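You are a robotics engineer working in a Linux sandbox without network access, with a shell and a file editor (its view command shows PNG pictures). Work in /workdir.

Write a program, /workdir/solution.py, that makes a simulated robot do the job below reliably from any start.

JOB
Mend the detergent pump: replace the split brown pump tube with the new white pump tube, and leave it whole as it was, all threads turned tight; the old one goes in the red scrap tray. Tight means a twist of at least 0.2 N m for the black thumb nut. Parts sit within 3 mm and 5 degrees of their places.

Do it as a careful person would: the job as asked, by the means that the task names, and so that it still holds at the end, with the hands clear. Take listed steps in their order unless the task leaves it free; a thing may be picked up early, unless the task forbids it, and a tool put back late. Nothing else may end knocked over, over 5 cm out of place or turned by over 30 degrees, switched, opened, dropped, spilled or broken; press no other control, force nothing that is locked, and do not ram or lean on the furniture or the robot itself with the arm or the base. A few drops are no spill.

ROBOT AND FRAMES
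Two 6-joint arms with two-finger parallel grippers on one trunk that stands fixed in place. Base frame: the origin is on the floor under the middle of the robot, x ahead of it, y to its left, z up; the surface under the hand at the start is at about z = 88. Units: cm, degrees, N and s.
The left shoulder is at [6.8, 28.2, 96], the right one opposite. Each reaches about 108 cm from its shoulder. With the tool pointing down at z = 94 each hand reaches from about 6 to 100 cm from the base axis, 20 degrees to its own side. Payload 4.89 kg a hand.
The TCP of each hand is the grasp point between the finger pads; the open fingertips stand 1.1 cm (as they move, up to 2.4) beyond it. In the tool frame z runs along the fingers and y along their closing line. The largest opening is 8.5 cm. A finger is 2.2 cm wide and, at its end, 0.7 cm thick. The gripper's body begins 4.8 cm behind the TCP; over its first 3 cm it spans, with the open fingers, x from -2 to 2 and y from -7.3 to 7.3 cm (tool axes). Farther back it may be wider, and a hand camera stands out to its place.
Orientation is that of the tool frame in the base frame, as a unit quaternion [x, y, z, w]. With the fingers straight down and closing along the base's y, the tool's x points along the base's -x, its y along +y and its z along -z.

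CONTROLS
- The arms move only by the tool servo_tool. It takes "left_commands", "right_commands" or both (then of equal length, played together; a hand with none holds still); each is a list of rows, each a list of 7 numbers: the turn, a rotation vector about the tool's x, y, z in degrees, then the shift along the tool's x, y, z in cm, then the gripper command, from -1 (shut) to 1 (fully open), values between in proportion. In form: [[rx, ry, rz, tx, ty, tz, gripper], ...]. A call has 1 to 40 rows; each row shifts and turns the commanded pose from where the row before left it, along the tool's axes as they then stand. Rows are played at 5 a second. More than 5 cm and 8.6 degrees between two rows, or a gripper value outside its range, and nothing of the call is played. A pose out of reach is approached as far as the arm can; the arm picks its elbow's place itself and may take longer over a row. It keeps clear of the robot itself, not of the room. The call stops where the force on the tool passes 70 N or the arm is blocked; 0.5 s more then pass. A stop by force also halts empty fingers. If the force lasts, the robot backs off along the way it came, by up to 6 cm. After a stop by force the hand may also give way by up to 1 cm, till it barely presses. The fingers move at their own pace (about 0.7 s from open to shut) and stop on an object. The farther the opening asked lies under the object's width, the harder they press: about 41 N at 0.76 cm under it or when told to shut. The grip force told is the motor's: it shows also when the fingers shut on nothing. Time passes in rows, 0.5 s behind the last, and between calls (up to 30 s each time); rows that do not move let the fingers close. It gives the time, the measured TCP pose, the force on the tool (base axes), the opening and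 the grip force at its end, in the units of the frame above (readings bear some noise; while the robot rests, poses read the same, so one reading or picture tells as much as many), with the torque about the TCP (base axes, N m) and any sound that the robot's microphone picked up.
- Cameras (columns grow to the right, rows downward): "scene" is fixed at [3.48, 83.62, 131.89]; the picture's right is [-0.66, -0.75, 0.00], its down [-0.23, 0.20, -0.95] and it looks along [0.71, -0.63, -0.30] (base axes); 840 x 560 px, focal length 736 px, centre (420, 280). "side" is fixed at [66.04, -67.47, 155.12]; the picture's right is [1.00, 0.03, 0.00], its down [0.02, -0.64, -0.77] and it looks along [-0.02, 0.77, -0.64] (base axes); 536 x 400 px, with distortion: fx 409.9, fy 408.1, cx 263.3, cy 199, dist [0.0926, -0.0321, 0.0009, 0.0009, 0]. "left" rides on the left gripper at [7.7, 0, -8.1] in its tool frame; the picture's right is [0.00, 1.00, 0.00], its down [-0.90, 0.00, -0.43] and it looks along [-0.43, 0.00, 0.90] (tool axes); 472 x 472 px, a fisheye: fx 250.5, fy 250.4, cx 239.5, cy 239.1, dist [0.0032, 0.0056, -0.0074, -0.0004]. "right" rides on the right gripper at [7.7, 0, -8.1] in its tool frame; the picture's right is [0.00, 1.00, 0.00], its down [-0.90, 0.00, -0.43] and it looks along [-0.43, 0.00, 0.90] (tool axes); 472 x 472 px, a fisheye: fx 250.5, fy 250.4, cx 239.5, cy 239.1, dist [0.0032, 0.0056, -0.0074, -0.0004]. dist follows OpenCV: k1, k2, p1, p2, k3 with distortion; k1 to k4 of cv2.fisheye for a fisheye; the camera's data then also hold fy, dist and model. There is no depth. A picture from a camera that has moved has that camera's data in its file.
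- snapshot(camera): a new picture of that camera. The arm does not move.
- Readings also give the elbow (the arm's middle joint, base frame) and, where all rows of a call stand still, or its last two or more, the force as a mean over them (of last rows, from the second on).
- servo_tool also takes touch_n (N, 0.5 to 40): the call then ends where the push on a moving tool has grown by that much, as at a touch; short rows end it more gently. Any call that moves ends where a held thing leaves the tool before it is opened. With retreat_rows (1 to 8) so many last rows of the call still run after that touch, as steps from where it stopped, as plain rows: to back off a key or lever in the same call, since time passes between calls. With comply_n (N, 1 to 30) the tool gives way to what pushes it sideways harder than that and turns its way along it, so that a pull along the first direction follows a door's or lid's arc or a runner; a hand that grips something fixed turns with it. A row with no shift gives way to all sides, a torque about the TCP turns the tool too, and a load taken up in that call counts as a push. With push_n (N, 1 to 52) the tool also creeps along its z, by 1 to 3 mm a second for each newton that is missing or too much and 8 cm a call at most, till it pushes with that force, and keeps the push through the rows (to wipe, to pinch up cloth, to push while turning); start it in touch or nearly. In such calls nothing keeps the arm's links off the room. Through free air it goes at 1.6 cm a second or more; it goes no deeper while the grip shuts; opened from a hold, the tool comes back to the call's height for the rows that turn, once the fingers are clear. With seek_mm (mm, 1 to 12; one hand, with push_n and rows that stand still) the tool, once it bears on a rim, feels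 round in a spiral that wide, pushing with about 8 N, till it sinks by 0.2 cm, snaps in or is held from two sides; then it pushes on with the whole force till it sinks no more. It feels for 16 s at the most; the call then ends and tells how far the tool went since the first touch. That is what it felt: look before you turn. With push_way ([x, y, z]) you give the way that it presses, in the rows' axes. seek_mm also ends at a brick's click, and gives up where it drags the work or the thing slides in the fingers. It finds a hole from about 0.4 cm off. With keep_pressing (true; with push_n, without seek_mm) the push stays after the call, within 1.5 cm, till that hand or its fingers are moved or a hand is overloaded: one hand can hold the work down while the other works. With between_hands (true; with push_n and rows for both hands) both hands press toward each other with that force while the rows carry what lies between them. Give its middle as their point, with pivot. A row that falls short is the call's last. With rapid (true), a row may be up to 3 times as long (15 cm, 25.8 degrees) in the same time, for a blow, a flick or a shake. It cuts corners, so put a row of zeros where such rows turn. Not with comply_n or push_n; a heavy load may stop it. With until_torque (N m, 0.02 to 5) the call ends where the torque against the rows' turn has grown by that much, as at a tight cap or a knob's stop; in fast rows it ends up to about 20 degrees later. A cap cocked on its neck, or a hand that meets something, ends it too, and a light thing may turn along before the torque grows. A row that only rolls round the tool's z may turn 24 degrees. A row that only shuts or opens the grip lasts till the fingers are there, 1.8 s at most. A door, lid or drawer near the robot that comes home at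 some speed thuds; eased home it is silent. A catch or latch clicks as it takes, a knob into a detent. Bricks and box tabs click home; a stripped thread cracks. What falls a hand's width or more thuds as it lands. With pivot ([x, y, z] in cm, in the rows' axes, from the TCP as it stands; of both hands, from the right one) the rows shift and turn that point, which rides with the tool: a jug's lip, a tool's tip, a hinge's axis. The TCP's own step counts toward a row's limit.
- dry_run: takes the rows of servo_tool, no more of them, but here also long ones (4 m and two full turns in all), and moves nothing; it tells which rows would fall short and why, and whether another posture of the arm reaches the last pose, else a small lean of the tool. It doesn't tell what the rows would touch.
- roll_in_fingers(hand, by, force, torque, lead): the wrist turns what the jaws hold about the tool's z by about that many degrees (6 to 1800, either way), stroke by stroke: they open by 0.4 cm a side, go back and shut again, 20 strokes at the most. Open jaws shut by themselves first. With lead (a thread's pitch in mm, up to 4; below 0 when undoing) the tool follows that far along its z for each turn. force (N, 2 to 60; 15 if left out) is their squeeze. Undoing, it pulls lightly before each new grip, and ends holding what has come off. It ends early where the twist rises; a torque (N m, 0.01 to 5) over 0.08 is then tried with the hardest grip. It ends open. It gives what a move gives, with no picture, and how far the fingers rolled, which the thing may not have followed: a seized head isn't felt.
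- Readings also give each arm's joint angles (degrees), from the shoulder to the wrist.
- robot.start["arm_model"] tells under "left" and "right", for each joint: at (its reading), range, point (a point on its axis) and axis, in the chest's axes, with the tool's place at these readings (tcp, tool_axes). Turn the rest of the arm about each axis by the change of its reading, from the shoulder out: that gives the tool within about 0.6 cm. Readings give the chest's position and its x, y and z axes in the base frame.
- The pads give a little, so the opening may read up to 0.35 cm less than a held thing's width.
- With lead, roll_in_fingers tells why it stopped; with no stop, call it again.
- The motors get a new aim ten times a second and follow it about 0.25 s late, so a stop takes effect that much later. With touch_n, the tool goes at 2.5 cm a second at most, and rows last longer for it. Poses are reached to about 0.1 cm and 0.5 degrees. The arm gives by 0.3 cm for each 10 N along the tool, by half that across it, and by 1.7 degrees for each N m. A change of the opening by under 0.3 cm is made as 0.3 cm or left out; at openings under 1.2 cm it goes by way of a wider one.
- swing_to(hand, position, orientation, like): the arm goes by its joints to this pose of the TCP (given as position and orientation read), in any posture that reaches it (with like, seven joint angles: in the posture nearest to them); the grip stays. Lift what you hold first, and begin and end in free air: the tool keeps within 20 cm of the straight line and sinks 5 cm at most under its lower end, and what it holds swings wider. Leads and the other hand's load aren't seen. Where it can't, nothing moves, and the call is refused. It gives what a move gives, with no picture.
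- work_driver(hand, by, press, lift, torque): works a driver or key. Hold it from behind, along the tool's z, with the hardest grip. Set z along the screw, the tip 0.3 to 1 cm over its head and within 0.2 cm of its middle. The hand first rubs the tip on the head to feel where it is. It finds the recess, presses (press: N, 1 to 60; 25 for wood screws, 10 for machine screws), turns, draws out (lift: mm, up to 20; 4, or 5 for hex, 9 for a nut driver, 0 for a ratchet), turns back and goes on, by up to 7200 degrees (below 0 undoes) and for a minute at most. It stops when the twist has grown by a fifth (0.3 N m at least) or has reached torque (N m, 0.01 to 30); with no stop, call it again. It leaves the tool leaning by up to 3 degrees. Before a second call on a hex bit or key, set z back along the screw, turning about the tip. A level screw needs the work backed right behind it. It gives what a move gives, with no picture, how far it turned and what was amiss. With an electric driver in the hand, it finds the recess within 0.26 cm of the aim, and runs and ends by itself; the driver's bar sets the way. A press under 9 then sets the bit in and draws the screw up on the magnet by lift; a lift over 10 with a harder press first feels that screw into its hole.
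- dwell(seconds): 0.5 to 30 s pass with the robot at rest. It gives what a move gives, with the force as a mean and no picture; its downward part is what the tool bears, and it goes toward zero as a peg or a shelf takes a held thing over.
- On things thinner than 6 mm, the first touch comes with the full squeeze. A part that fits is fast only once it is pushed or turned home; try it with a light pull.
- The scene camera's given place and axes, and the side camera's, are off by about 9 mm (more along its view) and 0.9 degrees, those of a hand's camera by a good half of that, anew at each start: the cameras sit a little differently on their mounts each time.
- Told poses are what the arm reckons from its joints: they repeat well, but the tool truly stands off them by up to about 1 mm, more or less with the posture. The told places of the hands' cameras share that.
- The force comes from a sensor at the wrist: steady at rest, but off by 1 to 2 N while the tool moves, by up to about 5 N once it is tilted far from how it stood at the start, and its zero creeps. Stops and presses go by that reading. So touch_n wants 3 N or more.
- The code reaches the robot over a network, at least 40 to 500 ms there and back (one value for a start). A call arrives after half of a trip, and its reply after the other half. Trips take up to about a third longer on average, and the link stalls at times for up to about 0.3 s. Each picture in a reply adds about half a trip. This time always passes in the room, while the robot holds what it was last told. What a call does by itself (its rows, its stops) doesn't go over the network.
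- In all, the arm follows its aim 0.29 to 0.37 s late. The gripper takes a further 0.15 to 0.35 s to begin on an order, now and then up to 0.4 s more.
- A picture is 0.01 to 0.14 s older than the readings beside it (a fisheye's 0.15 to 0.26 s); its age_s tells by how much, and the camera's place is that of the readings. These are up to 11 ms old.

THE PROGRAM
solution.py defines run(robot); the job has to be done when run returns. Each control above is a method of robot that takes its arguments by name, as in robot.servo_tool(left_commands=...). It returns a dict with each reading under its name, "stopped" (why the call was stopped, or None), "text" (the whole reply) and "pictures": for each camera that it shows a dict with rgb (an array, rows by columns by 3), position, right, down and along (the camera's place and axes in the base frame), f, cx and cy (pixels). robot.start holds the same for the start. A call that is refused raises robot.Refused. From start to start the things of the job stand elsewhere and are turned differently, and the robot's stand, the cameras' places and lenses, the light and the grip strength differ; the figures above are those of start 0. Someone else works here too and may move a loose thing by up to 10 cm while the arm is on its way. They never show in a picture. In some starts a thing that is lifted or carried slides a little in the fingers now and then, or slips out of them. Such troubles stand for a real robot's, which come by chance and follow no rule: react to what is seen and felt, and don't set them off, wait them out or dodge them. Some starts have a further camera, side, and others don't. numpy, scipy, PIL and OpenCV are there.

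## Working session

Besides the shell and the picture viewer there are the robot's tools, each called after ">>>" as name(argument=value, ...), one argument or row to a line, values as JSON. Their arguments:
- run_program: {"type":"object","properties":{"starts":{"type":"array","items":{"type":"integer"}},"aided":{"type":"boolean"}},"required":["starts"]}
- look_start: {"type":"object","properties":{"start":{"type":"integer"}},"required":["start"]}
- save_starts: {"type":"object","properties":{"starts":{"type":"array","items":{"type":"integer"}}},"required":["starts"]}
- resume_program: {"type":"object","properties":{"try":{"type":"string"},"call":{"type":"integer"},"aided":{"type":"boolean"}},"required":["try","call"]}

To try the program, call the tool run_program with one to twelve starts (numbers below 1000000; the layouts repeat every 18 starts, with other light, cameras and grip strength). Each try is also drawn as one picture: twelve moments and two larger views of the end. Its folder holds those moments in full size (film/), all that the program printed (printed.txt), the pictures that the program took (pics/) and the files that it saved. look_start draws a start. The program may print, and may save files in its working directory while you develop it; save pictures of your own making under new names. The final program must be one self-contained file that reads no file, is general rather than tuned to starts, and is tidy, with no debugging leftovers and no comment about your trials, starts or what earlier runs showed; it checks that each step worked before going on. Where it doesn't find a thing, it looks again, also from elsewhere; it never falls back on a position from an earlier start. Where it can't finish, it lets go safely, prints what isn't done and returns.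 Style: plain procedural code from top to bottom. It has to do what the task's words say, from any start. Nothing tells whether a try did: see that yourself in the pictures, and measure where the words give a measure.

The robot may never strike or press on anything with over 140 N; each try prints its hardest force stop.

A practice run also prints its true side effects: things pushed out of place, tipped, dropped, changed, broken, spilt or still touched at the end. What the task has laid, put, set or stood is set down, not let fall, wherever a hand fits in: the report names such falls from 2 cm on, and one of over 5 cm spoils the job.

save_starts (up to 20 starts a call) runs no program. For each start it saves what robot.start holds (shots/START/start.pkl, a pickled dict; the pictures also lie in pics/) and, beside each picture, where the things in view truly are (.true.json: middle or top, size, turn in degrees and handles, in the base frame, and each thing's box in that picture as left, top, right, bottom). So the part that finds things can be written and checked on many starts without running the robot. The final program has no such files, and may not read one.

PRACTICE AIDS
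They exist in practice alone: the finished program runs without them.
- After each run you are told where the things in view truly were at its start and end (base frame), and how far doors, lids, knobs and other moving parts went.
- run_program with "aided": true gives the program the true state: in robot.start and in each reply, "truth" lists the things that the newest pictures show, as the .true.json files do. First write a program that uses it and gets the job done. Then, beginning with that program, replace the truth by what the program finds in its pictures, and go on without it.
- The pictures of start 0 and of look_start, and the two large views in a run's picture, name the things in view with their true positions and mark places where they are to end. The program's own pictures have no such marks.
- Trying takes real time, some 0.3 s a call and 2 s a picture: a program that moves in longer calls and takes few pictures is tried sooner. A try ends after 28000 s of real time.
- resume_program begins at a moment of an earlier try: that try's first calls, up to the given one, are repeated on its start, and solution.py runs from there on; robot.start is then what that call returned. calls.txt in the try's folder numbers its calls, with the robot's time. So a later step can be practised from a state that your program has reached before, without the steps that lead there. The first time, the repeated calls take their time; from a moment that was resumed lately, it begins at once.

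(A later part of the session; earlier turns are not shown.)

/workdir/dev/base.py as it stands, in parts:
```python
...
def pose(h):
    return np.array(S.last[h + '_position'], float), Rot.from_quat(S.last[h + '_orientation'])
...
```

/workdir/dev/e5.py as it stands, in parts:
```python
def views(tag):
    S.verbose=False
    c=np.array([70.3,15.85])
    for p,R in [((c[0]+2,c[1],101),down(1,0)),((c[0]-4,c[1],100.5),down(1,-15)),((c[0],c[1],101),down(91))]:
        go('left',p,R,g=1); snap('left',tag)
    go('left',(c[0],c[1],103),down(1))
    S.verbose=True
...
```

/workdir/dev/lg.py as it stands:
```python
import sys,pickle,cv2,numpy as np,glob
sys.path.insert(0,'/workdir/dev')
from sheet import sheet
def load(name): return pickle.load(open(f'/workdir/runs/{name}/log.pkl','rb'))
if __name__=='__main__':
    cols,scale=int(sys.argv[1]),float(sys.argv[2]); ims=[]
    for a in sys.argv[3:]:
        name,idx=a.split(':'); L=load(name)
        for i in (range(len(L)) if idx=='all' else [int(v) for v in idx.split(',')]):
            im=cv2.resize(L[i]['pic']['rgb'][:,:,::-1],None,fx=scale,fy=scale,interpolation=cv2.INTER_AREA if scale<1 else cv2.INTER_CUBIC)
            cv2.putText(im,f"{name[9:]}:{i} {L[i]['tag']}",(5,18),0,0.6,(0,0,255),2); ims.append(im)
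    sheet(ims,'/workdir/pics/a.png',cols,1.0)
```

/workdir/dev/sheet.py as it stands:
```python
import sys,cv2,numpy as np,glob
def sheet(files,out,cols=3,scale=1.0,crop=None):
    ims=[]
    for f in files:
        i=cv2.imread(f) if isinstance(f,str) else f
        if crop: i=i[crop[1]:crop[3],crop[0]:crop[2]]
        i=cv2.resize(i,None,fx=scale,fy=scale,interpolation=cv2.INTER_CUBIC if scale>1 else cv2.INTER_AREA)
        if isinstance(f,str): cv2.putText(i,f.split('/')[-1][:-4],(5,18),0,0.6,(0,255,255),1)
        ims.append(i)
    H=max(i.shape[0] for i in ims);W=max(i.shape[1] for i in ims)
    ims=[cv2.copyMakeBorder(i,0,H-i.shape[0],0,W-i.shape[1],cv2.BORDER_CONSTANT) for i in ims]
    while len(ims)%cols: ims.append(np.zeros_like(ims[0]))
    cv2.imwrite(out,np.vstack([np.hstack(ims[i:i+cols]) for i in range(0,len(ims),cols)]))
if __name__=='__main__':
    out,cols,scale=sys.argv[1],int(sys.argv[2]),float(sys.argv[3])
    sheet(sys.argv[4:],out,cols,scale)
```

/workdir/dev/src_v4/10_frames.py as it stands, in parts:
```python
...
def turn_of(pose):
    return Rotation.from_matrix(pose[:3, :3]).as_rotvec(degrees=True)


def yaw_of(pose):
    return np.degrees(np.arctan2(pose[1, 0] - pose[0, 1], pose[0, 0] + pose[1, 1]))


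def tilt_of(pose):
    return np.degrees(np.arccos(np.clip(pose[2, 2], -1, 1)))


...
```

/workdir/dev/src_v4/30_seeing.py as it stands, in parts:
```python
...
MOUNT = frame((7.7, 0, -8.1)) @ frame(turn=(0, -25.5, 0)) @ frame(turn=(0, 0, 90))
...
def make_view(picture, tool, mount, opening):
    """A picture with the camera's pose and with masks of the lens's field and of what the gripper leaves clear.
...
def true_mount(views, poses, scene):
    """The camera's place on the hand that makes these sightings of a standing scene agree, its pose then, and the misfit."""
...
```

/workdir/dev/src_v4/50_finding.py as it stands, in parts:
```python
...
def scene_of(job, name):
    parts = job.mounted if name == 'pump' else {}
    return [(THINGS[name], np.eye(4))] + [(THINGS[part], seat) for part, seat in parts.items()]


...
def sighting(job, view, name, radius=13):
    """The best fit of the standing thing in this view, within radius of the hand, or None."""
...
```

>>> run_program(
  starts=[108,109,110,111,112,113,118,120,121,122,116,117],
)

```text
start 108: the program ran to its end; ended at 1519 s after 486 calls; force stops 0; side effects: none; picture: runs/034_start108/film.png
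truly, at the start (base frame, cm): detergent pump middle [68.1, 15.8, 92.5], turned -89.0 degrees; new white pump tube middle [64.7, 39.8, 90.5], turned 101.0 degrees; pump rotor middle [70.3, 15.8, 94.8], turned -89.0 degrees; clear pump cover middle [70.3, 15.8, 96.3], turned -89.0 degrees; black thumb nut middle [70.2, 21.0, 96.3], turned -89.0 degrees; black thumb nut middle [70.4, 10.6, 96.3], turned -89.0 degrees; split brown pump tube middle [69.0, 15.8, 94.9], turned -89.0 degrees; red scrap tray top [72.9, -19.1, 88.4], turned -120.0 degrees; spares board middle [71.7, 35.9, 88.4], turned -119.0 degrees
truly, at the end (base frame, cm): detergent pump middle [68.1, 15.8, 92.5], turned -89.0 degrees; new white pump tube middle [64.7, 39.8, 90.5], turned 101.0 degrees; pump rotor middle [55.1, 30.0, 89.6], turned 2.0 degrees; clear pump cover middle [48.1, 4.0, 89.1], turned -29.0 degrees; black thumb nut middle [51.0, 22.9, 88.7], turned -167.0 degrees; black thumb nut middle [49.6, 16.1, 88.7], turned -172.0 degrees; split brown pump tube middle [72.9, -18.5, 90.1], turned 8.0 degrees; red scrap tray top [72.9, -19.1, 88.4], turned -120.0 degrees; fork drawer middle [49.6, 39.3, 73.7], slid to 0.0 (shut 0.0, open 36.8); hardness meter middle [64.7, -52.3, 88.9], turned -93.0 degrees; hardness meter power button middle [64.3, -60.4, 90.2], slid to -0.0 (shut 0.0, open 0.4); test kit drawer middle [49.5, -59.2, 73.8], slid to 0.0 (shut 0.0, open 36.8); spares board middle [71.7, 35.9, 88.4], turned -119.0 degrees; probe thermometer middle [72.7, -52.3, 88.9], turned -86.0 degrees
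truly, parts that move: fork drawer slides from 0 (shut) to 368 (open) mm: 0 at the start, 0 to 0 on the way, 0 at the end; hardness meter power button slides from 0 (shut) to 4 (open) mm: -0 at the start, -0 to -0 on the way, -0 at the end; probe thermometer power button slides from 0 (shut) to 4 (open) mm: -0 at the start, -0 to -0 on the way, -0 at the end; spoon drawer slides from 0 (shut) to 368 (open) mm: 0 at the start, 0 to 0 on the way, 0 at the end; test kit drawer slides from 0 (shut) to 368 (open) mm: 0 at the start, 0 to 0 on the way, 0 at the end
Stopped because the old tube doesn't get to its place.
Not done: put the old tube in the tray, put on the new tube, put on the rotor, put on the cover, put on the first nut, put on the second nut.

start 109: the program ran to its end; ended at 1115 s after 455 calls; force stops 0; side effects: none; picture: runs/034_start109/film.png
truly, at the start (base frame, cm): detergent pump middle [80.9, 8.7, 92.5], turned -69.0 degrees; new white pump tube middle [85.7, 32.2, 90.5], turned 101.0 degrees; pump rotor middle [83.0, 9.5, 94.8], turned -69.0 degrees; clear pump cover middle [83.0, 9.5, 96.3], turned -69.0 degrees; black thumb nut middle [81.1, 14.3, 96.3], turned -69.0 degrees; black thumb nut middle [84.8, 4.6, 96.3], turned -69.0 degrees; split brown pump tube middle [81.7, 9.0, 94.9], turned -69.0 degrees; red scrap tray top [75.7, -26.8, 88.4], turned -116.0 degrees; red scrap tray middle [75.7, -26.8, 89.4], turned -116.0 degrees
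truly, at the end (base frame, cm): detergent pump middle [80.9, 8.6, 92.5], turned -69.0 degrees; new white pump tube middle [81.8, 8.9, 94.9], turned -70.0 degrees; pump rotor middle [83.0, 9.4, 94.8], turned -70.0 degrees; clear pump cover middle [83.0, 9.4, 96.3], turned -69.0 degrees; black thumb nut middle [81.1, 14.3, 96.3], turned 162.0 degrees; black thumb nut middle [84.8, 4.5, 96.3], turned 169.0 degrees; split brown pump tube middle [75.7, -26.1, 90.1], turned 2.0 degrees; red scrap tray top [75.7, -26.8, 88.4], turned -116.0 degrees; fork drawer middle [59.6, 39.3, 73.7], slid to 0.0 (shut 0.0, open 36.8)
truly, parts that move: fork drawer slides from 0 (shut) to 368 (open) mm: 0 at the start, 0 to 0 on the way, 0 at the end; hardness meter power button slides from 0 (shut) to 4 (open) mm: -0 at the start, -0 to -0 on the way, -0 at the end; probe thermometer power button slides from 0 (shut) to 4 (open) mm: -0 at the start, -0 to -0 on the way, -0 at the end; test kit drawer slides from 0 (shut) to 368 (open) mm: 0 at the start, 0 to 0 on the way, 0 at the end; spoon drawer slides from 0 (shut) to 368 (open) mm: 0 at the start, 0 to 0 on the way, 0 at the end
The pump is mended.

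start 110: the program ran to its end; ended at 1214 s after 487 calls; force stops 0; side effects: none; picture: runs/034_start110/film.png
truly, at the start (base frame, cm): detergent pump middle [79.6, 23.2, 92.5], turned -132.0 degrees; new white pump tube middle [77.4, 46.1, 90.5], turned -47.0 degrees; pump rotor middle [81.2, 21.7, 94.8], turned -132.0 degrees; clear pump cover middle [81.2, 21.7, 96.3], turned -132.0 degrees; black thumb nut middle [84.7, 25.6, 96.3], turned -132.0 degrees; black thumb nut middle [77.7, 17.8, 96.3], turned -132.0 degrees; split brown pump tube middle [80.2, 22.6, 94.9], turned -132.0 degrees; red scrap tray top [75.6, -13.9, 88.4], turned -106.0 degrees; red scrap tray middle [75.6, -13.9, 89.4], turned -106.0 degrees; spoon drawer middle [59.6, -5.0, 73.7], slid to 0.0 (shut 0.0, open 36.8)
truly, at the end (base frame, cm): detergent pump middle [79.5, 23.1, 92.5], turned -132.0 degrees; new white pump tube middle [80.2, 22.5, 94.9], turned -132.0 degrees; pump rotor middle [81.2, 21.7, 94.8], turned -132.0 degrees; clear pump cover middle [81.3, 21.7, 96.3], turned -132.0 degrees; black thumb nut middle [84.6, 25.6, 96.3], turned 119.0 degrees; black thumb nut middle [77.7, 17.8, 96.3], turned 123.0 degrees; split brown pump tube middle [76.0, -14.6, 90.1], turned -168.0 degrees; red scrap tray top [75.6, -13.9, 88.4], turned -106.0 degrees; fork drawer middle [59.6, 44.3, 73.7], slid to 0.0 (shut 0.0, open 36.8); test kit drawer middle [59.5, -54.2, 73.8], slid to 0.0 (shut 0.0, open 36.8); hardness meter middle [74.7, -47.3, 88.9], turned -93.0 degrees; hardness meter power button middle [74.3, -55.4, 90.2], slid to -0.0 (shut 0.0, open 0.4)
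truly, parts that move: spoon drawer slides from 0 (shut) to 368 (open) mm: 0 at the start, 0 to 0 on the way, 0 at the end; fork drawer slides from 0 (shut) to 368 (open) mm: 0 at the start, 0 to 0 on the way, 0 at the end; hardness meter power button slides from 0 (shut) to 4 (open) mm: -0 at the start, -0 to -0 on the way, -0 at the end; probe thermometer power button slides from 0 (shut) to 4 (open) mm: -0 at the start, -0 to -0 on the way, -0 at the end; test kit drawer slides from 0 (shut) to 368 (open) mm: 0 at the start, 0 to 0 on the way, 0 at the end
The pump is mended.

start 111: the program ran to its end; ended at 1322 s after 541 calls; force stops 0; side effects: none; picture: runs/034_start111/film.png
truly, at the start (base frame, cm): detergent pump middle [82.0, 6.6, 92.5], turned -126.0 degrees; new white pump tube middle [74.5, 54.6, 90.2], turned -33.0 degrees; pump rotor middle [83.8, 5.3, 94.8], turned -126.0 degrees; clear pump cover middle [83.8, 5.3, 96.3], turned -126.0 degrees; black thumb nut middle [86.8, 9.5, 96.3], turned -126.0 degrees; black thumb nut middle [80.7, 1.1, 96.3], turned -126.0 degrees; split brown pump tube middle [82.7, 6.1, 94.9], turned -126.0 degrees; red scrap tray top [73.9, -18.3, 88.4], turned -82.0 degrees; red scrap tray middle [73.9, -18.3, 89.4], turned -82.0 degrees; spoon drawer middle [59.6, -5.0, 73.7], slid to 0.0 (shut 0.0, open 36.8)
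truly, at the end (base frame, cm): detergent pump middle [82.0, 6.6, 92.5], turned -126.0 degrees; new white pump tube middle [82.7, 6.0, 94.9], turned -127.0 degrees; pump rotor middle [83.8, 5.3, 94.8], turned -126.0 degrees; clear pump cover middle [83.8, 5.3, 96.3], turned -126.0 degrees; black thumb nut middle [86.8, 9.5, 96.3], turned 117.0 degrees; black thumb nut middle [80.7, 1.1, 96.3], turned 102.0 degrees; split brown pump tube middle [74.1, -19.0, 90.1], turned -172.0 degrees; red scrap tray top [73.9, -18.3, 88.4], turned -82.0 degrees; fork drawer middle [59.6, 44.3, 73.7], slid to 0.0 (shut 0.0, open 36.8); test kit drawer middle [59.5, -54.2, 73.8], slid to 0.0 (shut 0.0, open 36.8); hardness meter middle [74.7, -47.3, 88.9], turned -93.0 degrees; hardness meter power button middle [74.3, -55.4, 90.2], slid to -0.0 (shut 0.0, open 0.4)
truly, parts that move: spoon drawer slides from 0 (shut) to 368 (open) mm: 0 at the start, 0 to 0 on the way, 0 at the end; fork drawer slides from 0 (shut) to 368 (open) mm: 0 at the start, 0 to 0 on the way, 0 at the end; hardness meter power button slides from 0 (shut) to 4 (open) mm: -0 at the start, -0 to -0 on the way, -0 at the end; probe thermometer power button slides from 0 (shut) to 4 (open) mm: -0 at the start, -0 to -0 on the way, -0 at the end; test kit drawer slides from 0 (shut) to 368 (open) mm: 0 at the start, 0 to 0 on the way, 0 at the end
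The pump is mended.

start 112: the program ran to its end; ended at 1111 s after 474 calls; force stops 0; side effects: none; picture: runs/034_start112/film.png
truly, at the start (base frame, cm): detergent pump middle [74.3, 26.4, 92.5], turned -102.0 degrees; new white pump tube middle [81.7, 50.0, 90.4], turned 171.0 degrees; pump rotor middle [76.4, 26.0, 94.8], turned -102.0 degrees; clear pump cover middle [76.4, 26.0, 96.3], turned -102.0 degrees; black thumb nut middle [77.5, 31.1, 96.3], turned -102.0 degrees; black thumb nut middle [75.3, 20.9, 96.3], turned -102.0 degrees; split brown pump tube middle [75.1, 26.2, 94.9], turned -102.0 degrees; red scrap tray top [74.4, -7.3, 88.4], turned -66.0 degrees; red scrap tray middle [74.4, -7.3, 89.4], turned -66.0 degrees
truly, at the end (base frame, cm): detergent pump middle [74.2, 26.4, 92.5], turned -102.0 degrees; new white pump tube middle [75.1, 26.2, 94.9], turned -103.0 degrees; pump rotor middle [76.4, 25.9, 94.8], turned -103.0 degrees; clear pump cover middle [76.4, 25.9, 96.3], turned -103.0 degrees; black thumb nut middle [77.5, 31.0, 96.3], turned 132.0 degrees; black thumb nut middle [75.3, 20.9, 96.3], turned 145.0 degrees; split brown pump tube middle [74.9, -8.0, 90.1], turned -163.0 degrees; red scrap tray top [74.4, -7.3, 88.4], turned -66.0 degrees; hardness meter middle [69.7, -42.3, 88.9], turned -93.0 degrees; hardness meter power button middle [69.3, -50.4, 90.2], slid to -0.0 (shut 0.0, open 0.4); fork drawer middle [54.6, 49.3, 73.7], slid to 0.0 (shut 0.0, open 36.8); test kit drawer middle [54.5, -49.2, 73.8], slid to 0.0 (shut 0.0, open 36.8); spares board middle [73.7, 47.9, 88.4], turned -79.0 degrees
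truly, parts that move: fork drawer slides from 0 (shut) to 368 (open) mm: 0 at the start, 0 to 0 on the way, 0 at the end; hardness meter power button slides from 0 (shut) to 4 (open) mm: -0 at the start, -0 to -0 on the way, -0 at the end; probe thermometer power button slides from 0 (shut) to 4 (open) mm: -0 at the start, -0 to -0 on the way, -0 at the end; test kit drawer slides from 0 (shut) to 368 (open) mm: 0 at the start, 0 to 0 on the way, 0 at the end; spoon drawer slides from 0 (shut) to 368 (open) mm: 0 at the start, 0 to 0 on the way, 0 at the end
The pump is mended.

start 113: the program ran to its end; ended at 1023 s after 458 calls; force stops 0; side effects: none; picture: runs/034_start113/film.png
truly, at the start (base frame, cm): detergent pump middle [60.2, 10.5, 92.5], turned -70.0 degrees; new white pump tube middle [62.1, 35.6, 90.5], turned 138.0 degrees; pump rotor middle [62.2, 11.3, 94.8], turned -70.0 degrees; clear pump cover middle [62.2, 11.3, 96.3], turned -70.0 degrees; black thumb nut middle [60.4, 16.1, 96.3], turned -70.0 degrees; black thumb nut middle [64.0, 6.4, 96.3], turned -70.0 degrees; split brown pump tube middle [61.0, 10.8, 94.9], turned -70.0 degrees; red scrap tray top [60.0, -22.5, 88.4], turned -112.0 degrees; spares board middle [64.8, 41.2, 88.4], turned -88.0 degrees; red scrap tray middle [60.0, -22.5, 89.4], turned -112.0 degrees
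truly, at the end (base frame, cm): detergent pump middle [60.2, 10.5, 92.5], turned -70.0 degrees; new white pump tube middle [61.1, 10.8, 94.9], turned -70.0 degrees; pump rotor middle [62.3, 11.3, 94.8], turned -70.0 degrees; clear pump cover middle [62.4, 11.2, 96.3], turned -70.0 degrees; black thumb nut middle [60.5, 16.1, 96.3], turned 159.0 degrees; black thumb nut middle [64.1, 6.4, 96.3], turned 152.0 degrees; split brown pump tube middle [60.1, -21.7, 90.1], turned 6.0 degrees; red scrap tray top [60.0, -22.5, 88.4], turned -112.0 degrees; hardness meter middle [59.7, -52.3, 88.9], turned -93.0 degrees; spares board middle [64.8, 41.2, 88.4], turned -88.0 degrees; hardness meter power button middle [59.3, -60.4, 90.2], slid to -0.0 (shut 0.0, open 0.4); fork drawer middle [44.6, 39.3, 73.7], slid to 0.0 (shut 0.0, open 36.8); red scrap tray middle [60.0, -22.5, 89.4], turned -112.0 degrees; test kit drawer middle [44.5, -59.2, 73.8], slid to 0.0 (shut 0.0, open 36.8); probe thermometer middle [67.7, -52.3, 88.9], turned -86.0 degrees; probe thermometer power button middle [68.2, -60.4, 90.2], slid to -0.0 (shut 0.0, open 0.4)
truly, parts that move: fork drawer slides from 0 (shut) to 368 (open) mm: 0 at the start, 0 to 0 on the way, 0 at the end; hardness meter power button slides from 0 (shut) to 4 (open) mm: -0 at the start, -0 to -0 on the way, -0 at the end; probe thermometer power button slides from 0 (shut) to 4 (open) mm: -0 at the start, -0 to -0 on the way, -0 at the end; spoon drawer slides from 0 (shut) to 368 (open) mm: 0 at the start, 0 to 0 on the way, 0 at the end; test kit drawer slides from 0 (shut) to 368 (open) mm: 0 at the start, 0 to 0 on the way, 0 at the end
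The pump is mended.

start 118: the program ran to its end; ended at 1088 s after 484 calls; force stops 0; side effects: none; picture: runs/034_start118/film.png
truly, at the start (base frame, cm): detergent pump middle [63.4, 16.9, 92.5], turned -43.0 degrees; new white pump tube middle [71.3, 44.2, 90.5], turned -37.0 degrees; pump rotor middle [64.8, 18.5, 94.8], turned -43.0 degrees; clear pump cover middle [64.8, 18.5, 96.3], turned -43.0 degrees; black thumb nut middle [61.0, 22.1, 96.3], turned -43.0 degrees; black thumb nut middle [68.7, 15.0, 96.3], turned -43.0 degrees; split brown pump tube middle [63.9, 17.5, 94.9], turned -43.0 degrees; red scrap tray top [68.1, -15.0, 88.4], turned -107.0 degrees; red scrap tray middle [68.1, -15.0, 89.4], turned -107.0 degrees; spoon drawer middle [49.6, -5.0, 73.7], slid to 0.0 (shut 0.0, open 36.8); spares board middle [71.5, 48.3, 88.4], turned -71.0 degrees
truly, at the end (base frame, cm): detergent pump middle [63.4, 17.0, 92.5], turned -43.0 degrees; new white pump tube middle [64.0, 17.7, 94.9], turned -42.0 degrees; pump rotor middle [64.8, 18.6, 94.8], turned -42.0 degrees; clear pump cover middle [64.8, 18.5, 96.3], turned -43.0 degrees; black thumb nut middle [61.0, 22.1, 96.3], turned -147.0 degrees; black thumb nut middle [68.7, 15.0, 96.3], turned -158.0 degrees; split brown pump tube middle [67.9, -14.5, 90.1], turned 13.0 degrees; red scrap tray top [68.1, -15.0, 88.4], turned -107.0 degrees; hardness meter middle [64.7, -47.3, 88.9], turned -93.0 degrees; hardness meter power button middle [64.3, -55.4, 90.2], slid to -0.0 (shut 0.0, open 0.4); fork drawer middle [49.6, 44.3, 73.7], slid to 0.0 (shut 0.0, open 36.8); test kit drawer middle [49.5, -54.2, 73.8], slid to 0.0 (shut 0.0, open 36.8); spares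 board middle [71.5, 48.3, 88.4], turned -71.0 degrees; probe thermometer middle [72.7, -47.3, 88.9], turned -86.0 degrees; probe thermometer power button middle [73.2, -55.4, 90.2], slid to -0.0 (shut 0.0, open 0.4)
truly, parts that move: spoon drawer slides from 0 (shut) to 368 (open) mm: 0 at the start, 0 to 0 on the way, 0 at the end; fork drawer slides from 0 (shut) to 368 (open) mm: 0 at the start, 0 to 0 on the way, 0 at the end; hardness meter power button slides from 0 (shut) to 4 (open) mm: -0 at the start, -0 to -0 on the way, -0 at the end; probe thermometer power button slides from 0 (shut) to 4 (open) mm: -0 at the start, -0 to -0 on the way, -0 at the end; test kit drawer slides from 0 (shut) to 368 (open) mm: 0 at the start, 0 to 0 on the way, 0 at the end
The pump is mended.

start 120: the program ran to its end; ended at 1056 s after 463 calls; force stops 0; side effects: none; picture: runs/034_start120/film.png
truly, at the start (base frame, cm): detergent pump middle [73.6, 22.6, 92.5], turned -89.0 degrees; new white pump tube middle [75.7, 40.6, 90.5], turned 130.0 degrees; pump rotor middle [75.8, 22.6, 94.8], turned -89.0 degrees; clear pump cover middle [75.8, 22.6, 96.3], turned -89.0 degrees; black thumb nut middle [75.8, 27.8, 96.3], turned -89.0 degrees; black thumb nut middle [75.9, 17.4, 96.3], turned -89.0 degrees; split brown pump tube middle [74.5, 22.6, 94.9], turned -89.0 degrees; red scrap tray top [81.1, -19.4, 88.4], turned -105.0 degrees; red scrap tray middle [81.1, -19.4, 89.4], turned -105.0 degrees; spares board middle [79.1, 40.8, 88.4], turned -75.0 degrees; spoon drawer middle [59.6, -10.0, 73.7], slid to 0.0 (shut 0.0, open 36.8)
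truly, at the end (base frame, cm): detergent pump middle [73.6, 22.6, 92.5], turned -89.0 degrees; new white pump tube middle [74.6, 22.6, 94.9], turned -89.0 degrees; pump rotor middle [75.8, 22.6, 94.8], turned -89.0 degrees; clear pump cover middle [75.9, 22.6, 96.3], turned -89.0 degrees; black thumb nut middle [75.8, 27.8, 96.3], turned 156.0 degrees; black thumb nut middle [75.9, 17.4, 96.3], turned 157.0 degrees; split brown pump tube middle [81.0, -18.8, 90.1], turned 7.0 degrees; red scrap tray top [81.1, -19.4, 88.4], turned -105.0 degrees; fork drawer middle [59.6, 39.3, 73.7], slid to 0.0 (shut 0.0, open 36.8)
truly, parts that move: spoon drawer slides from 0 (shut) to 368 (open) mm: 0 at the start, 0 to 0 on the way, 0 at the end; fork drawer slides from 0 (shut) to 368 (open) mm: 0 at the start, 0 to 0 on the way, 0 at the end; hardness meter power button slides from 0 (shut) to 4 (open) mm: -0 at the start, -0 to -0 on the way, -0 at the end; probe thermometer power button slides from 0 (shut) to 4 (open) mm: -0 at the start, -0 to -0 on the way, -0 at the end; test kit drawer slides from 0 (shut) to 368 (open) mm: 0 at the start, 0 to 0 on the way, 0 at the end
The pump is mended.

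start 121: the program ran to its end; ended at 1169 s after 449 calls; force stops 0; side effects: none; picture: runs/034_start121/film.png
truly, at the start (base frame, cm): detergent pump middle [80.0, 19.2, 92.5], turned -62.0 degrees; new white pump tube middle [75.1, 36.5, 90.5], turned 170.0 degrees; pump rotor middle [81.9, 20.2, 94.8], turned -62.0 degrees; clear pump cover middle [81.9, 20.2, 96.3], turned -62.0 degrees; black thumb nut middle [79.5, 24.8, 96.3], turned -62.0 degrees; black thumb nut middle [84.4, 15.7, 96.3], turned -62.0 degrees; split brown pump tube middle [80.8, 19.6, 94.9], turned -62.0 degrees; red scrap tray top [74.4, -26.4, 88.4], turned -95.0 degrees
truly, at the end (base frame, cm): detergent pump middle [80.0, 19.2, 92.5], turned -61.0 degrees; new white pump tube middle [80.8, 19.7, 94.9], turned -61.0 degrees; pump rotor middle [82.0, 20.2, 94.8], turned -61.0 degrees; clear pump cover middle [81.9, 20.2, 96.3], turned -61.0 degrees; black thumb nut middle [79.4, 24.8, 96.3], turned 178.0 degrees; black thumb nut middle [84.4, 15.7, 96.3], turned -178.0 degrees; split brown pump tube middle [74.3, -25.8, 90.1], turned 2.0 degrees; red scrap tray top [74.4, -26.4, 88.4], turned -95.0 degrees; fork drawer middle [59.6, 39.3, 73.7], slid to 0.0 (shut 0.0, open 36.8)
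truly, parts that move: fork drawer slides from 0 (shut) to 368 (open) mm: 0 at the start, 0 to 0 on the way, 0 at the end; hardness meter power button slides from 0 (shut) to 4 (open) mm: -0 at the start, -0 to -0 on the way, -0 at the end; probe thermometer power button slides from 0 (shut) to 4 (open) mm: -0 at the start, -0 to -0 on the way, -0 at the end; test kit drawer slides from 0 (shut) to 368 (open) mm: 0 at the start, 0 to 0 on the way, 0 at the end; spoon drawer slides from 0 (shut) to 368 (open) mm: 0 at the start, 0 to 0 on the way, 0 at the end
The pump is mended.

start 122: the program ran to its end; ended at 1208 s after 509 calls; force stops 0; side effects: none; picture: runs/034_start122/film.png
truly, at the start (base frame, cm): detergent pump middle [68.6, 9.7, 92.5], turned -60.0 degrees; new white pump tube middle [85.9, 35.6, 89.7], turned -114.0 degrees; pump rotor middle [70.5, 10.8, 94.8], turned -60.0 degrees; clear pump cover middle [70.5, 10.8, 96.3], turned -60.0 degrees; black thumb nut middle [67.8, 15.3, 96.3], turned -60.0 degrees; black thumb nut middle [73.1, 6.3, 96.3], turned -60.0 degrees; split brown pump tube middle [69.3, 10.1, 94.9], turned -60.0 degrees; red scrap tray top [72.7, -17.2, 88.4], turned -83.0 degrees; red scrap tray middle [72.7, -17.2, 89.4], turned -83.0 degrees; spares board middle [69.8, 40.3, 88.4], turned -127.0 degrees; hardness meter middle [69.7, -47.3, 88.9], turned -93.0 degrees
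truly, at the end (base frame, cm): detergent pump middle [68.6, 9.7, 92.5], turned -59.0 degrees; new white pump tube middle [69.3, 10.2, 94.9], turned -59.0 degrees; pump rotor middle [70.5, 10.9, 94.8], turned -59.0 degrees; clear pump cover middle [70.5, 10.9, 96.3], turned -59.0 degrees; black thumb nut middle [67.8, 15.3, 96.3], turned 158.0 degrees; black thumb nut middle [73.1, 6.4, 96.3], turned 154.0 degrees; split brown pump tube middle [72.5, -16.6, 90.1], turned 9.0 degrees; red scrap tray top [72.7, -17.2, 88.4], turned -83.0 degrees; spares board middle [69.8, 40.3, 88.4], turned -127.0 degrees; fork drawer middle [54.6, 44.3, 73.7], slid to 0.0 (shut 0.0, open 36.8); hardness meter middle [69.7, -47.3, 88.9], turned -93.0 degrees; hardness meter power button middle [69.3, -55.4, 90.2], slid to -0.0 (shut 0.0, open 0.4); test kit drawer middle [54.5, -54.2, 73.8], slid to 0.0 (shut 0.0, open 36.8)
truly, parts that move: fork drawer slides from 0 (shut) to 368 (open) mm: 0 at the start, 0 to 0 on the way, 0 at the end; hardness meter power button slides from 0 (shut) to 4 (open) mm: -0 at the start, -0 to -0 on the way, -0 at the end; probe thermometer power button slides from 0 (shut) to 4 (open) mm: -0 at the start, -0 to -0 on the way, -0 at the end; test kit drawer slides from 0 (shut) to 368 (open) mm: 0 at the start, 0 to 0 on the way, 0 at the end; spoon drawer slides from 0 (shut) to 368 (open) mm: 0 at the start, 0 to 0 on the way, 0 at the end
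The pump is mended.

start 116: the program ran to its end; ended at 1042 s after 453 calls; force stops 0; side effects: none; picture: runs/034_start116/film.png
truly, at the start (base frame, cm): detergent pump middle [79.7, 26.8, 92.5], turned -67.0 degrees; new white pump tube middle [81.7, 47.5, 90.5], turned 173.0 degrees; pump rotor middle [81.7, 27.6, 94.8], turned -67.0 degrees; clear pump cover middle [81.7, 27.6, 96.3], turned -67.0 degrees; black thumb nut middle [79.7, 32.4, 96.3], turned -67.0 degrees; black thumb nut middle [83.7, 22.8, 96.3], turned -67.0 degrees; split brown pump tube middle [80.5, 27.1, 94.9], turned -67.0 degrees; red scrap tray top [76.6, -13.8, 88.4], turned -110.0 degrees
truly, at the end (base frame, cm): detergent pump middle [79.7, 26.8, 92.5], turned -67.0 degrees; new white pump tube middle [80.5, 27.2, 94.9], turned -68.0 degrees; pump rotor middle [81.7, 27.6, 94.8], turned -67.0 degrees; clear pump cover middle [81.8, 27.6, 96.3], turned -67.0 degrees; black thumb nut middle [79.7, 32.4, 96.3], turned 178.0 degrees; black thumb nut middle [83.7, 22.8, 96.3], turned 174.0 degrees; split brown pump tube middle [76.4, -13.2, 90.1], turned 12.0 degrees; red scrap tray top [76.6, -13.8, 88.4], turned -110.0 degrees; test kit drawer middle [59.5, -49.2, 73.8], slid to 0.0 (shut 0.0, open 36.8); fork drawer middle [59.6, 49.3, 73.7], slid to 0.0 (shut 0.0, open 36.8); hardness meter power button middle [74.3, -50.4, 90.2], slid to -0.0 (shut 0.0, open 0.4); hardness meter middle [74.7, -42.3, 88.9], turned -93.0 degrees
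truly, parts that move: fork drawer slides from 0 (shut) to 368 (open) mm: 0 at the start, 0 to 0 on the way, 0 at the end; hardness meter power button slides from 0 (shut) to 4 (open) mm: -0 at the start, -0 to -0 on the way, -0 at the end; probe thermometer power button slides from 0 (shut) to 4 (open) mm: -0 at the start, -0 to -0 on the way, -0 at the end; test kit drawer slides from 0 (shut) to 368 (open) mm: 0 at the start, 0 to 0 on the way, 0 at the end; spoon drawer slides from 0 (shut) to 368 (open) mm: 0 at the start, 0 to 0 on the way, 0 at the end
The pump is mended.

start 117: the program ran to its end; ended at 1030 s after 453 calls; force stops 0; side effects: none; picture: runs/034_start117/film.png
truly, at the start (base frame, cm): detergent pump middle [73.1, 4.6, 92.5], turned -31.0 degrees; new white pump tube middle [81.8, 34.9, 90.2], turned -64.0 degrees; pump rotor middle [74.2, 6.5, 94.8], turned -31.0 degrees; clear pump cover middle [74.2, 6.5, 96.3], turned -31.0 degrees; black thumb nut middle [69.8, 9.2, 96.3], turned -31.0 degrees; black thumb nut middle [78.7, 3.9, 96.3], turned -31.0 degrees; split brown pump tube middle [73.6, 5.4, 94.9], turned -31.0 degrees; red scrap tray top [77.0, -34.3, 88.4], turned -124.0 degrees; spares board middle [75.1, 26.1, 88.4], turned -91.0 degrees; red scrap tray middle [77.0, -34.3, 89.4], turned -124.0 degrees; fork drawer middle [59.6, 29.3, 73.7], slid to 0.0 (shut 0.0, open 36.8)
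truly, at the end (base frame, cm): detergent pump middle [73.1, 4.7, 92.5], turned -31.0 degrees; new white pump tube middle [73.5, 5.5, 94.9], turned -30.0 degrees; pump rotor middle [74.3, 6.5, 94.8], turned -31.0 degrees; clear pump cover middle [74.3, 6.6, 96.3], turned -30.0 degrees; black thumb nut middle [69.7, 9.2, 96.3], turned -150.0 degrees; black thumb nut middle [78.7, 3.9, 96.3], turned -148.0 degrees; split brown pump tube middle [77.1, -33.7, 90.1], turned -4.0 degrees; red scrap tray top [77.0, -34.3, 88.4], turned -124.0 degrees; fork drawer middle [59.6, 29.3, 73.7], slid to 0.0 (shut 0.0, open 36.8)
truly, parts that move: fork drawer slides from 0 (shut) to 368 (open) mm: 0 at the start, 0 to 0 on the way, 0 at the end; spoon drawer slides from 0 (shut) to 368 (open) mm: 0 at the start, 0 to 0 on the way, 0 at the end; hardness meter power button slides from 0 (shut) to 4 (open) mm: -0 at the start, -0 to -0 on the way, -0 at the end; probe thermometer power button slides from 0 (shut) to 4 (open) mm: -0 at the start, -0 to -0 on the way, -0 at the end
The pump is mended.
```

```bash
cd /workdir; ls runs/034_start108/pics | grep png | tr '\n' ' '; echo; cat runs/034_start108/pics/$(ls runs/034_start108/pics | grep json | tail -1); echo; cat dev/lk.py; cat dev/off.py | head -50
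```

```text
000_left.png 000_right.png 000_scene.png 000_side.png 003_right.png 007_right.png 011_right.png 015_left.png 019_left.png 023_left.png 027_left.png 031_left.png 035_left.png 039_left.png 043_left.png 047_left.png 051_left.png 054_left.png 058_left.png 106_left.png 116_left.png 119_left.png 164_left.png 174_left.png 177_left.png 187_left.png 197_left.png 200_left.png 210_left.png 219_left.png 222_left.png 232_left.png 241_left.png 244_left.png 247_left.png 251_left.png 260_left.png 270_left.png 274_right.png 277_right.png 280_right.png 283_right.png 287_right.png 290_right.png 301_right.png 305_right.png 308_right.png 312_right.png 315_right.png 318_right.png 322_right.png 331_right.png 340_right.png 345_right.png 348_right.png 351_right.png 355_right.png 359_right.png 362_right.png 365_right.png 369_right.png 373_right.png 376_right.png 379_right.png 383_right.png 387_right.png 390_right.png 393_right.png 397_right.png 401_right.png 404_right.png 407_right.png 411_right.png 415_right.png 418_right.png 421_right.png 424_right.png 429_right.png 432_right.png 435_right.png 438_right.png 442_right.png 446_right.png 449_right.png 452_right.png 456_right.png 459_right.png 463_right.png 466_right.png 470_right.png 473_right.png 476_right.png 480_right.png 484_right.png 487_right.png 490_right.png 493_right.png 497_right.png 500_right.png 504_right.png 507_right.png 511_right.png 514_right.png 517_right.png 521_right.png 525_right.png 528_right.png 531_right.png 534_right.png 
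{"position": [65.9, -23.8, 109.23], "right": [-0.1386, 0.9903, 0.0054], "down": [0.8933, 0.1226, 0.4325], "along": [0.4276, 0.0647, -0.9016], "f": 250.5, "cx": 239.5, "cy": 239.1, "fy": 250.4, "dist": [0.0032, 0.0056, -0.0074, -0.0004], "model": "fisheye", "age_s": 0.216}
import sys,pickle,cv2,numpy as np,glob
sys.path.insert(0,'/workdir/dev')
from sheet import sheet
def lk(run,i): return pickle.load(open(f'/workdir/runs/{run}/look{i:03d}.pkl','rb'))
if __name__=='__main__':
    cols,scale=int(sys.argv[1]),float(sys.argv[2]); ims=[]
    for a in sys.argv[3:]:
        name,idx=a.split(':')
        for i in [int(v) for v in idx.split(',')]:
            e=lk(name,i)
            im=cv2.resize(e['pic']['rgb'][:,:,::-1],None,fx=scale,fy=scale,interpolation=cv2.INTER_AREA if scale<1 else cv2.INTER_CUBIC)
            cv2.putText(im,f"{name[9:]}:{i} {e['tag']}",(5,18),0,0.6,(0,0,255),2); ims.append(im)
    sheet(ims,'/workdir/pics/a.png',cols,1.0)
import sys,time,glob,pickle; sys.path.insert(0,'/workdir/dev')
from vt import *
from lk import lk
_NAMES = {'pump': ('detergent pump', (0, -2.2, 4.5)), 'tray': ('red scrap tray', (0, 0, 1.4)), 'old tube': ('split brown pump tube', (0, -1.3, 1.72)),
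          'new tube': ('new white pump tube', (0, -1.3, 1.72)), 'rotor': ('pump rotor', (0, 0, 1.6)), 'cover': ('clear pump cover', (0, 0, 1.1)),
          'first nut': ('black thumb nut', (0, 0, 0.75)), 'second nut': ('black thumb nut', (0, 0, 0.75))}
def err(e,name,pose):
    n, c = _NAMES[name]; c = carry(pose, np.array(c))
    ts = [t for t in (e['truth'] or []) if t['name'] == n and 'centre' in t]
    if not ts: return ''
    t = min(ts, key=lambda t: norm(c - t['centre']))
    return ' ERR %s yaw %.1f tilt %.1f/%s' % (c - t['centre'], wrapped(yaw_of(pose) - t['yaw']) if THINGS[name].repeat else 0, tilt_of(pose), t['tilt'])
def state(run,i):
    e=lk(run,i); job=SimpleNamespace(**e['state'],reading=e['reading'],chance=np.random.default_rng(0)); p=e['pic']
    tool=tool_now(job); tool[:3,:3]=Rotation.from_matrix(np.c_[p['right'],p['down'],p['along']]@MOUNT[:3,:3].T).as_matrix()
    return e,job,make_view(p,tool,job.mounts.get(job.hand,MOUNT),opening(job))
def fs(f): return 'm%.2f s%.2f c%.2f'%(f.match,f.shown,f.colour)
```

```bash
cd /workdir; cat > dev/pc.py <<'EOF'
import sys,cv2
sys.path.insert(0,'/workdir/dev')
from sheet import sheet
cols,scale,run=int(sys.argv[1]),float(sys.argv[2]),sys.argv[3]; ims=[]
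import glob
for n in sys.argv[4].split(','):
    im=cv2.imread(glob.glob(f'/workdir/runs/{run}/pics/{int(n):03d}_*.png')[0]); im=cv2.resize(im,None,fx=scale,fy=scale,interpolation=cv2.INTER_AREA if scale<1 else cv2.INTER_CUBIC)
    cv2.putText(im,n,(5,18),0,0.6,(0,0,255),2); ims.append(im)
sheet(ims,'/workdir/pics/a.png',cols,1.0)
EOF
python dev/pc.py 3 0.9 034_start108 301,305,331,340,345,348; cat dev/vt.py; sed -n '268,330p' runs/034_start108/calls.txt | awk '{printf "%s:%s:%s ", $1,$2,substr($4,1,3)}'
```

```text
import sys,time,glob; sys.path.insert(0,'/workdir/dev')
exec(''.join(open(f).read() for f in sorted(glob.glob('/workdir/src/[1-9]*.py'))))
from lg import load
from sheet import sheet
np.set_printoptions(precision=2,suppress=True,linewidth=200)
I=np.eye(4)
def view_of(e,K=I):
    pic=e['pic']; h=e['cam']
    C=np.eye(4); C[:3,:3]=Rotation.from_matrix(np.stack([pic['right'],pic['down'],pic['along']],1)).as_matrix()
    T=C@inv(MOUNT); T[:3,3]=e['reading'][h+'_position']
    return make_view(pic,T,MOUNT@K,e['reading'][h+'_opening'])
def tr(e,name,dy=0,dz=0):
    t=[t for t in e['truth'] if t['name']==name and 'centre' in t]
    return level(t[0]['centre'],t[0]['yaw'])@frame((0,-dy,-dz)) if t else None
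def overlay(view,scene=None,pose=None,others=(),sc=2,size=None,tag='',mask=False):
    im=cv2.resize(view.lens['rgb'][:,:,::-1].copy(),None,fx=sc,fy=sc,interpolation=cv2.INTER_CUBIC)
    if mask:
        cs,_=cv2.findContours(cv2.resize(view.clear,None,fx=sc,fy=sc,interpolation=0),cv2.RETR_LIST,cv2.CHAIN_APPROX_SIMPLE); cv2.drawContours(im,cs,-1,(255,0,255),1)
    if scene:
        eye=camera_of(view)[:3,3]; E=edges_of(scene); P,_=outline(E,pose,eye)
        E=E[~hidden(P,eye,placed(scene,pose)+list(others))&in_picture(view,P)]
        if len(E):
          at,n=seen_edges(view,E,pose); off=nearest_edge(view,at,n,2)
          for p,nn,o in zip(at,n,off):
            q=(p+.5)*sc-.5; t=nn[::-1]*[1,-1]*sc*.6
            cv2.line(im,tuple(int(round(v*16)) for v in q-t),tuple(int(round(v*16)) for v in q+t),(0,255,0) if abs(o)<1.2 else (0,0,255),1,cv2.LINE_AA,4)
          if size:
            c=(at.max(0)+at.min(0))/2; h=np.ptp(at,axis=0).max()/2+12; b=(np.clip([*(c-h),*(c+h)],0,472)*sc).astype(int)
            im=im[b[1]:b[3],b[0]:b[2]]
    if size: im=cv2.resize(im,(size,size),interpolation=cv2.INTER_AREA)
    cv2.putText(im,tag,(4,16),0,0.5,(0,0,255),1)
    return im
S=dict(THINGS,nut=THINGS['first nut'])
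FULL=[(S['pump'],I),(S['old tube'],frame((0,0,5.2))),(S['cover'],frame((0,0,7.2))),(S['nut'],frame((5.2,0,7.6))),(S['nut'],frame((-5.2,0,7.6)))]
268:649.2:sna 269:653.3:ser 270:654.5:dwe 271:654.6:sna 272:691.5:ser 273:692.6:dwe 274:692.7:sna 275:696.8:ser 276:698.0:dwe 277:698.1:sna 278:702.2:ser 279:703.4:dwe 280:703.5:sna 281:739.0:ser 282:740.1:dwe 283:740.2:sna 284:742.4:ser 285:743.4:ser 286:748.0:ser 287:749.6:ser 288:752.0:ser 289:754.0:ser 290:757.4:ser 291:758.6:dwe 292:758.7:sna 293:760.3:ser 294:764.9:ser 295:767.6:ser 296:768.7:dwe 297:770.1:ser 298:772.1:ser 299:774.1:ser 300:775.3:dwe 301:775.4:sna 302:777.1:ser 303:781.1:ser 304:782.3:dwe 305:782.4:sna 306:786.3:ser 307:787.4:dwe 308:787.6:sna 309:791.7:ser 310:792.9:dwe 311:793.0:sna 312:827.0:ser 313:828.2:dwe 314:828.3:sna 315:829.9:ser 316:834.0:ser 317:835.1:dwe 318:835.2:sna 319:839.3:ser 320:840.5:dwe 321:840.6:sna 322:844.5:ser 323:845.6:dwe 324:845.7:sna 325:879.8:ser 326:880.9:dwe 327:881.0:sna 328:882.6:ser 329:886.6:ser 330:887.8:dwe 
```

View /workdir/pics/a.png

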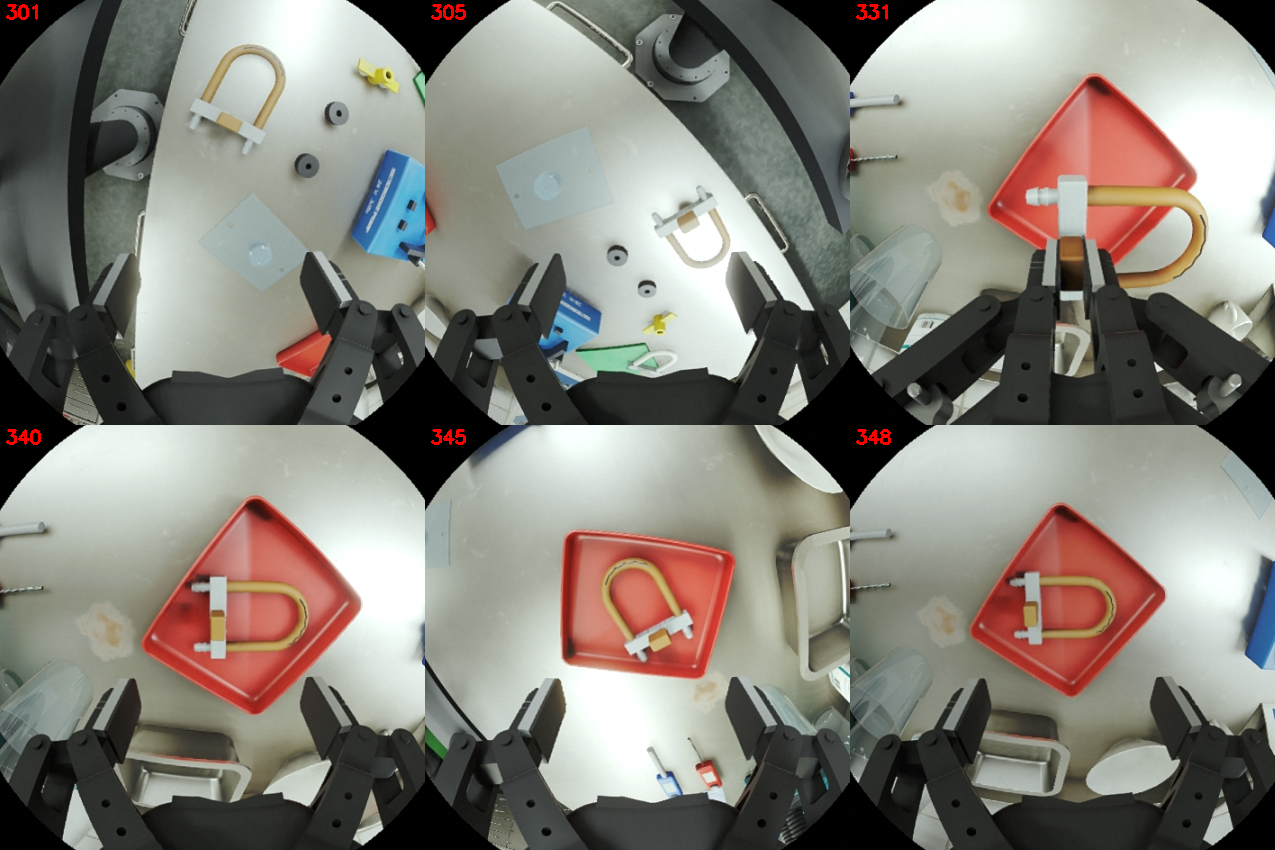

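```bash
cd /workdir; cat > dev/rp.py <<'EOF'
import sys,json,glob; sys.path.insert(0,'/workdir/dev')
from vt import *
def pview(run,n,mount=None,op=8.5):
    f=glob.glob(f'/workdir/runs/{run}/pics/{n:03d}_*.png')[0]
    p=json.load(open(f[:-3]+'json')); p['rgb']=cv2.imread(f)[:,:,::-1].copy()
    C=np.eye(4); C[:3,:3]=Rotation.from_matrix(np.c_[p['right'],p['down'],p['along']]).as_matrix(); C[:3,3]=p['position']
    return make_view(p,C@inv(MOUNT),MOUNT if mount is None else mount,op)
def fs(f): return 'NONE' if not f else 'm%.2f s%.2f c%.2f %s y%.1f t%.1f'%(f.match,f.shown,f.colour,f.pose[:3,3],yaw_of(f.pose),tilt_of(f.pose))
def newjob(hand): return SimpleNamespace(hand=hand,held=None,mounts={},poses={},mounted={},chance=np.random.default_rng(0))
EOF
cat > dev/s1.py <<'EOF'
from rp import *
run='034_start108'; job=newjob('right'); views=[];poses=[]
for n in (274,277,280,283,287,290):
    v=pview(run,n); f=sighting(job,v,'old tube',18); print(n,v.tool[:3,3],fs(f))
    if f: job.poses['old tube']=f.pose
    if f and n<290: views.append(v); poses.append(f.pose)
m,p,r=true_mount(views,poses,scene_of(job,'old tube')); d=inv(MOUNT)@m; print(d[:3,3],turn_of(d),r,p[:3,3])
EOF
cd dev; python s1.py; cd ..; python dev/pc.py 3 0.9 034_start108 274,277,280,283,287,290;  cat runs/034_start108/calls.txt | head -3
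```

```text
274 [ 31.54  18.3  101.21] m0.88 s1.00 c1.00 [40.58 23.04 88.07] y-10.9 t1.2
277 [ 38.98  11.61 101.23] m0.92 s1.00 c0.47 [40.45 23.   88.11] y-11.4 t0.9
280 [ 40.09  21.02 101.09] m0.96 s1.00 c1.00 [40.88 23.94 88.31] y-11.1 t0.3
283 [ 40.53  21.94 101.06] m0.89 s1.00 c0.86 [40.45 22.96 88.3 ] y-11.1 t0.8
287 [ 40.06  21.   101.1 ] m0.90 s1.00 c1.00 [41.54 23.1  88.39] y-11.1 t0.6
290 [ 39.92  17.97 101.08] m0.96 s1.00 c0.89 [40.38 23.6  88.32] y-11.1 t1.0
[-0.1   0.22  0.5 ] [-0.48 -0.18  0.35] 0.09415742556280574 [41.01 23.35 88.  ]
1 2.2 s servo_tool
2 3.3 s dwell
3 3.4 s snapshot
```

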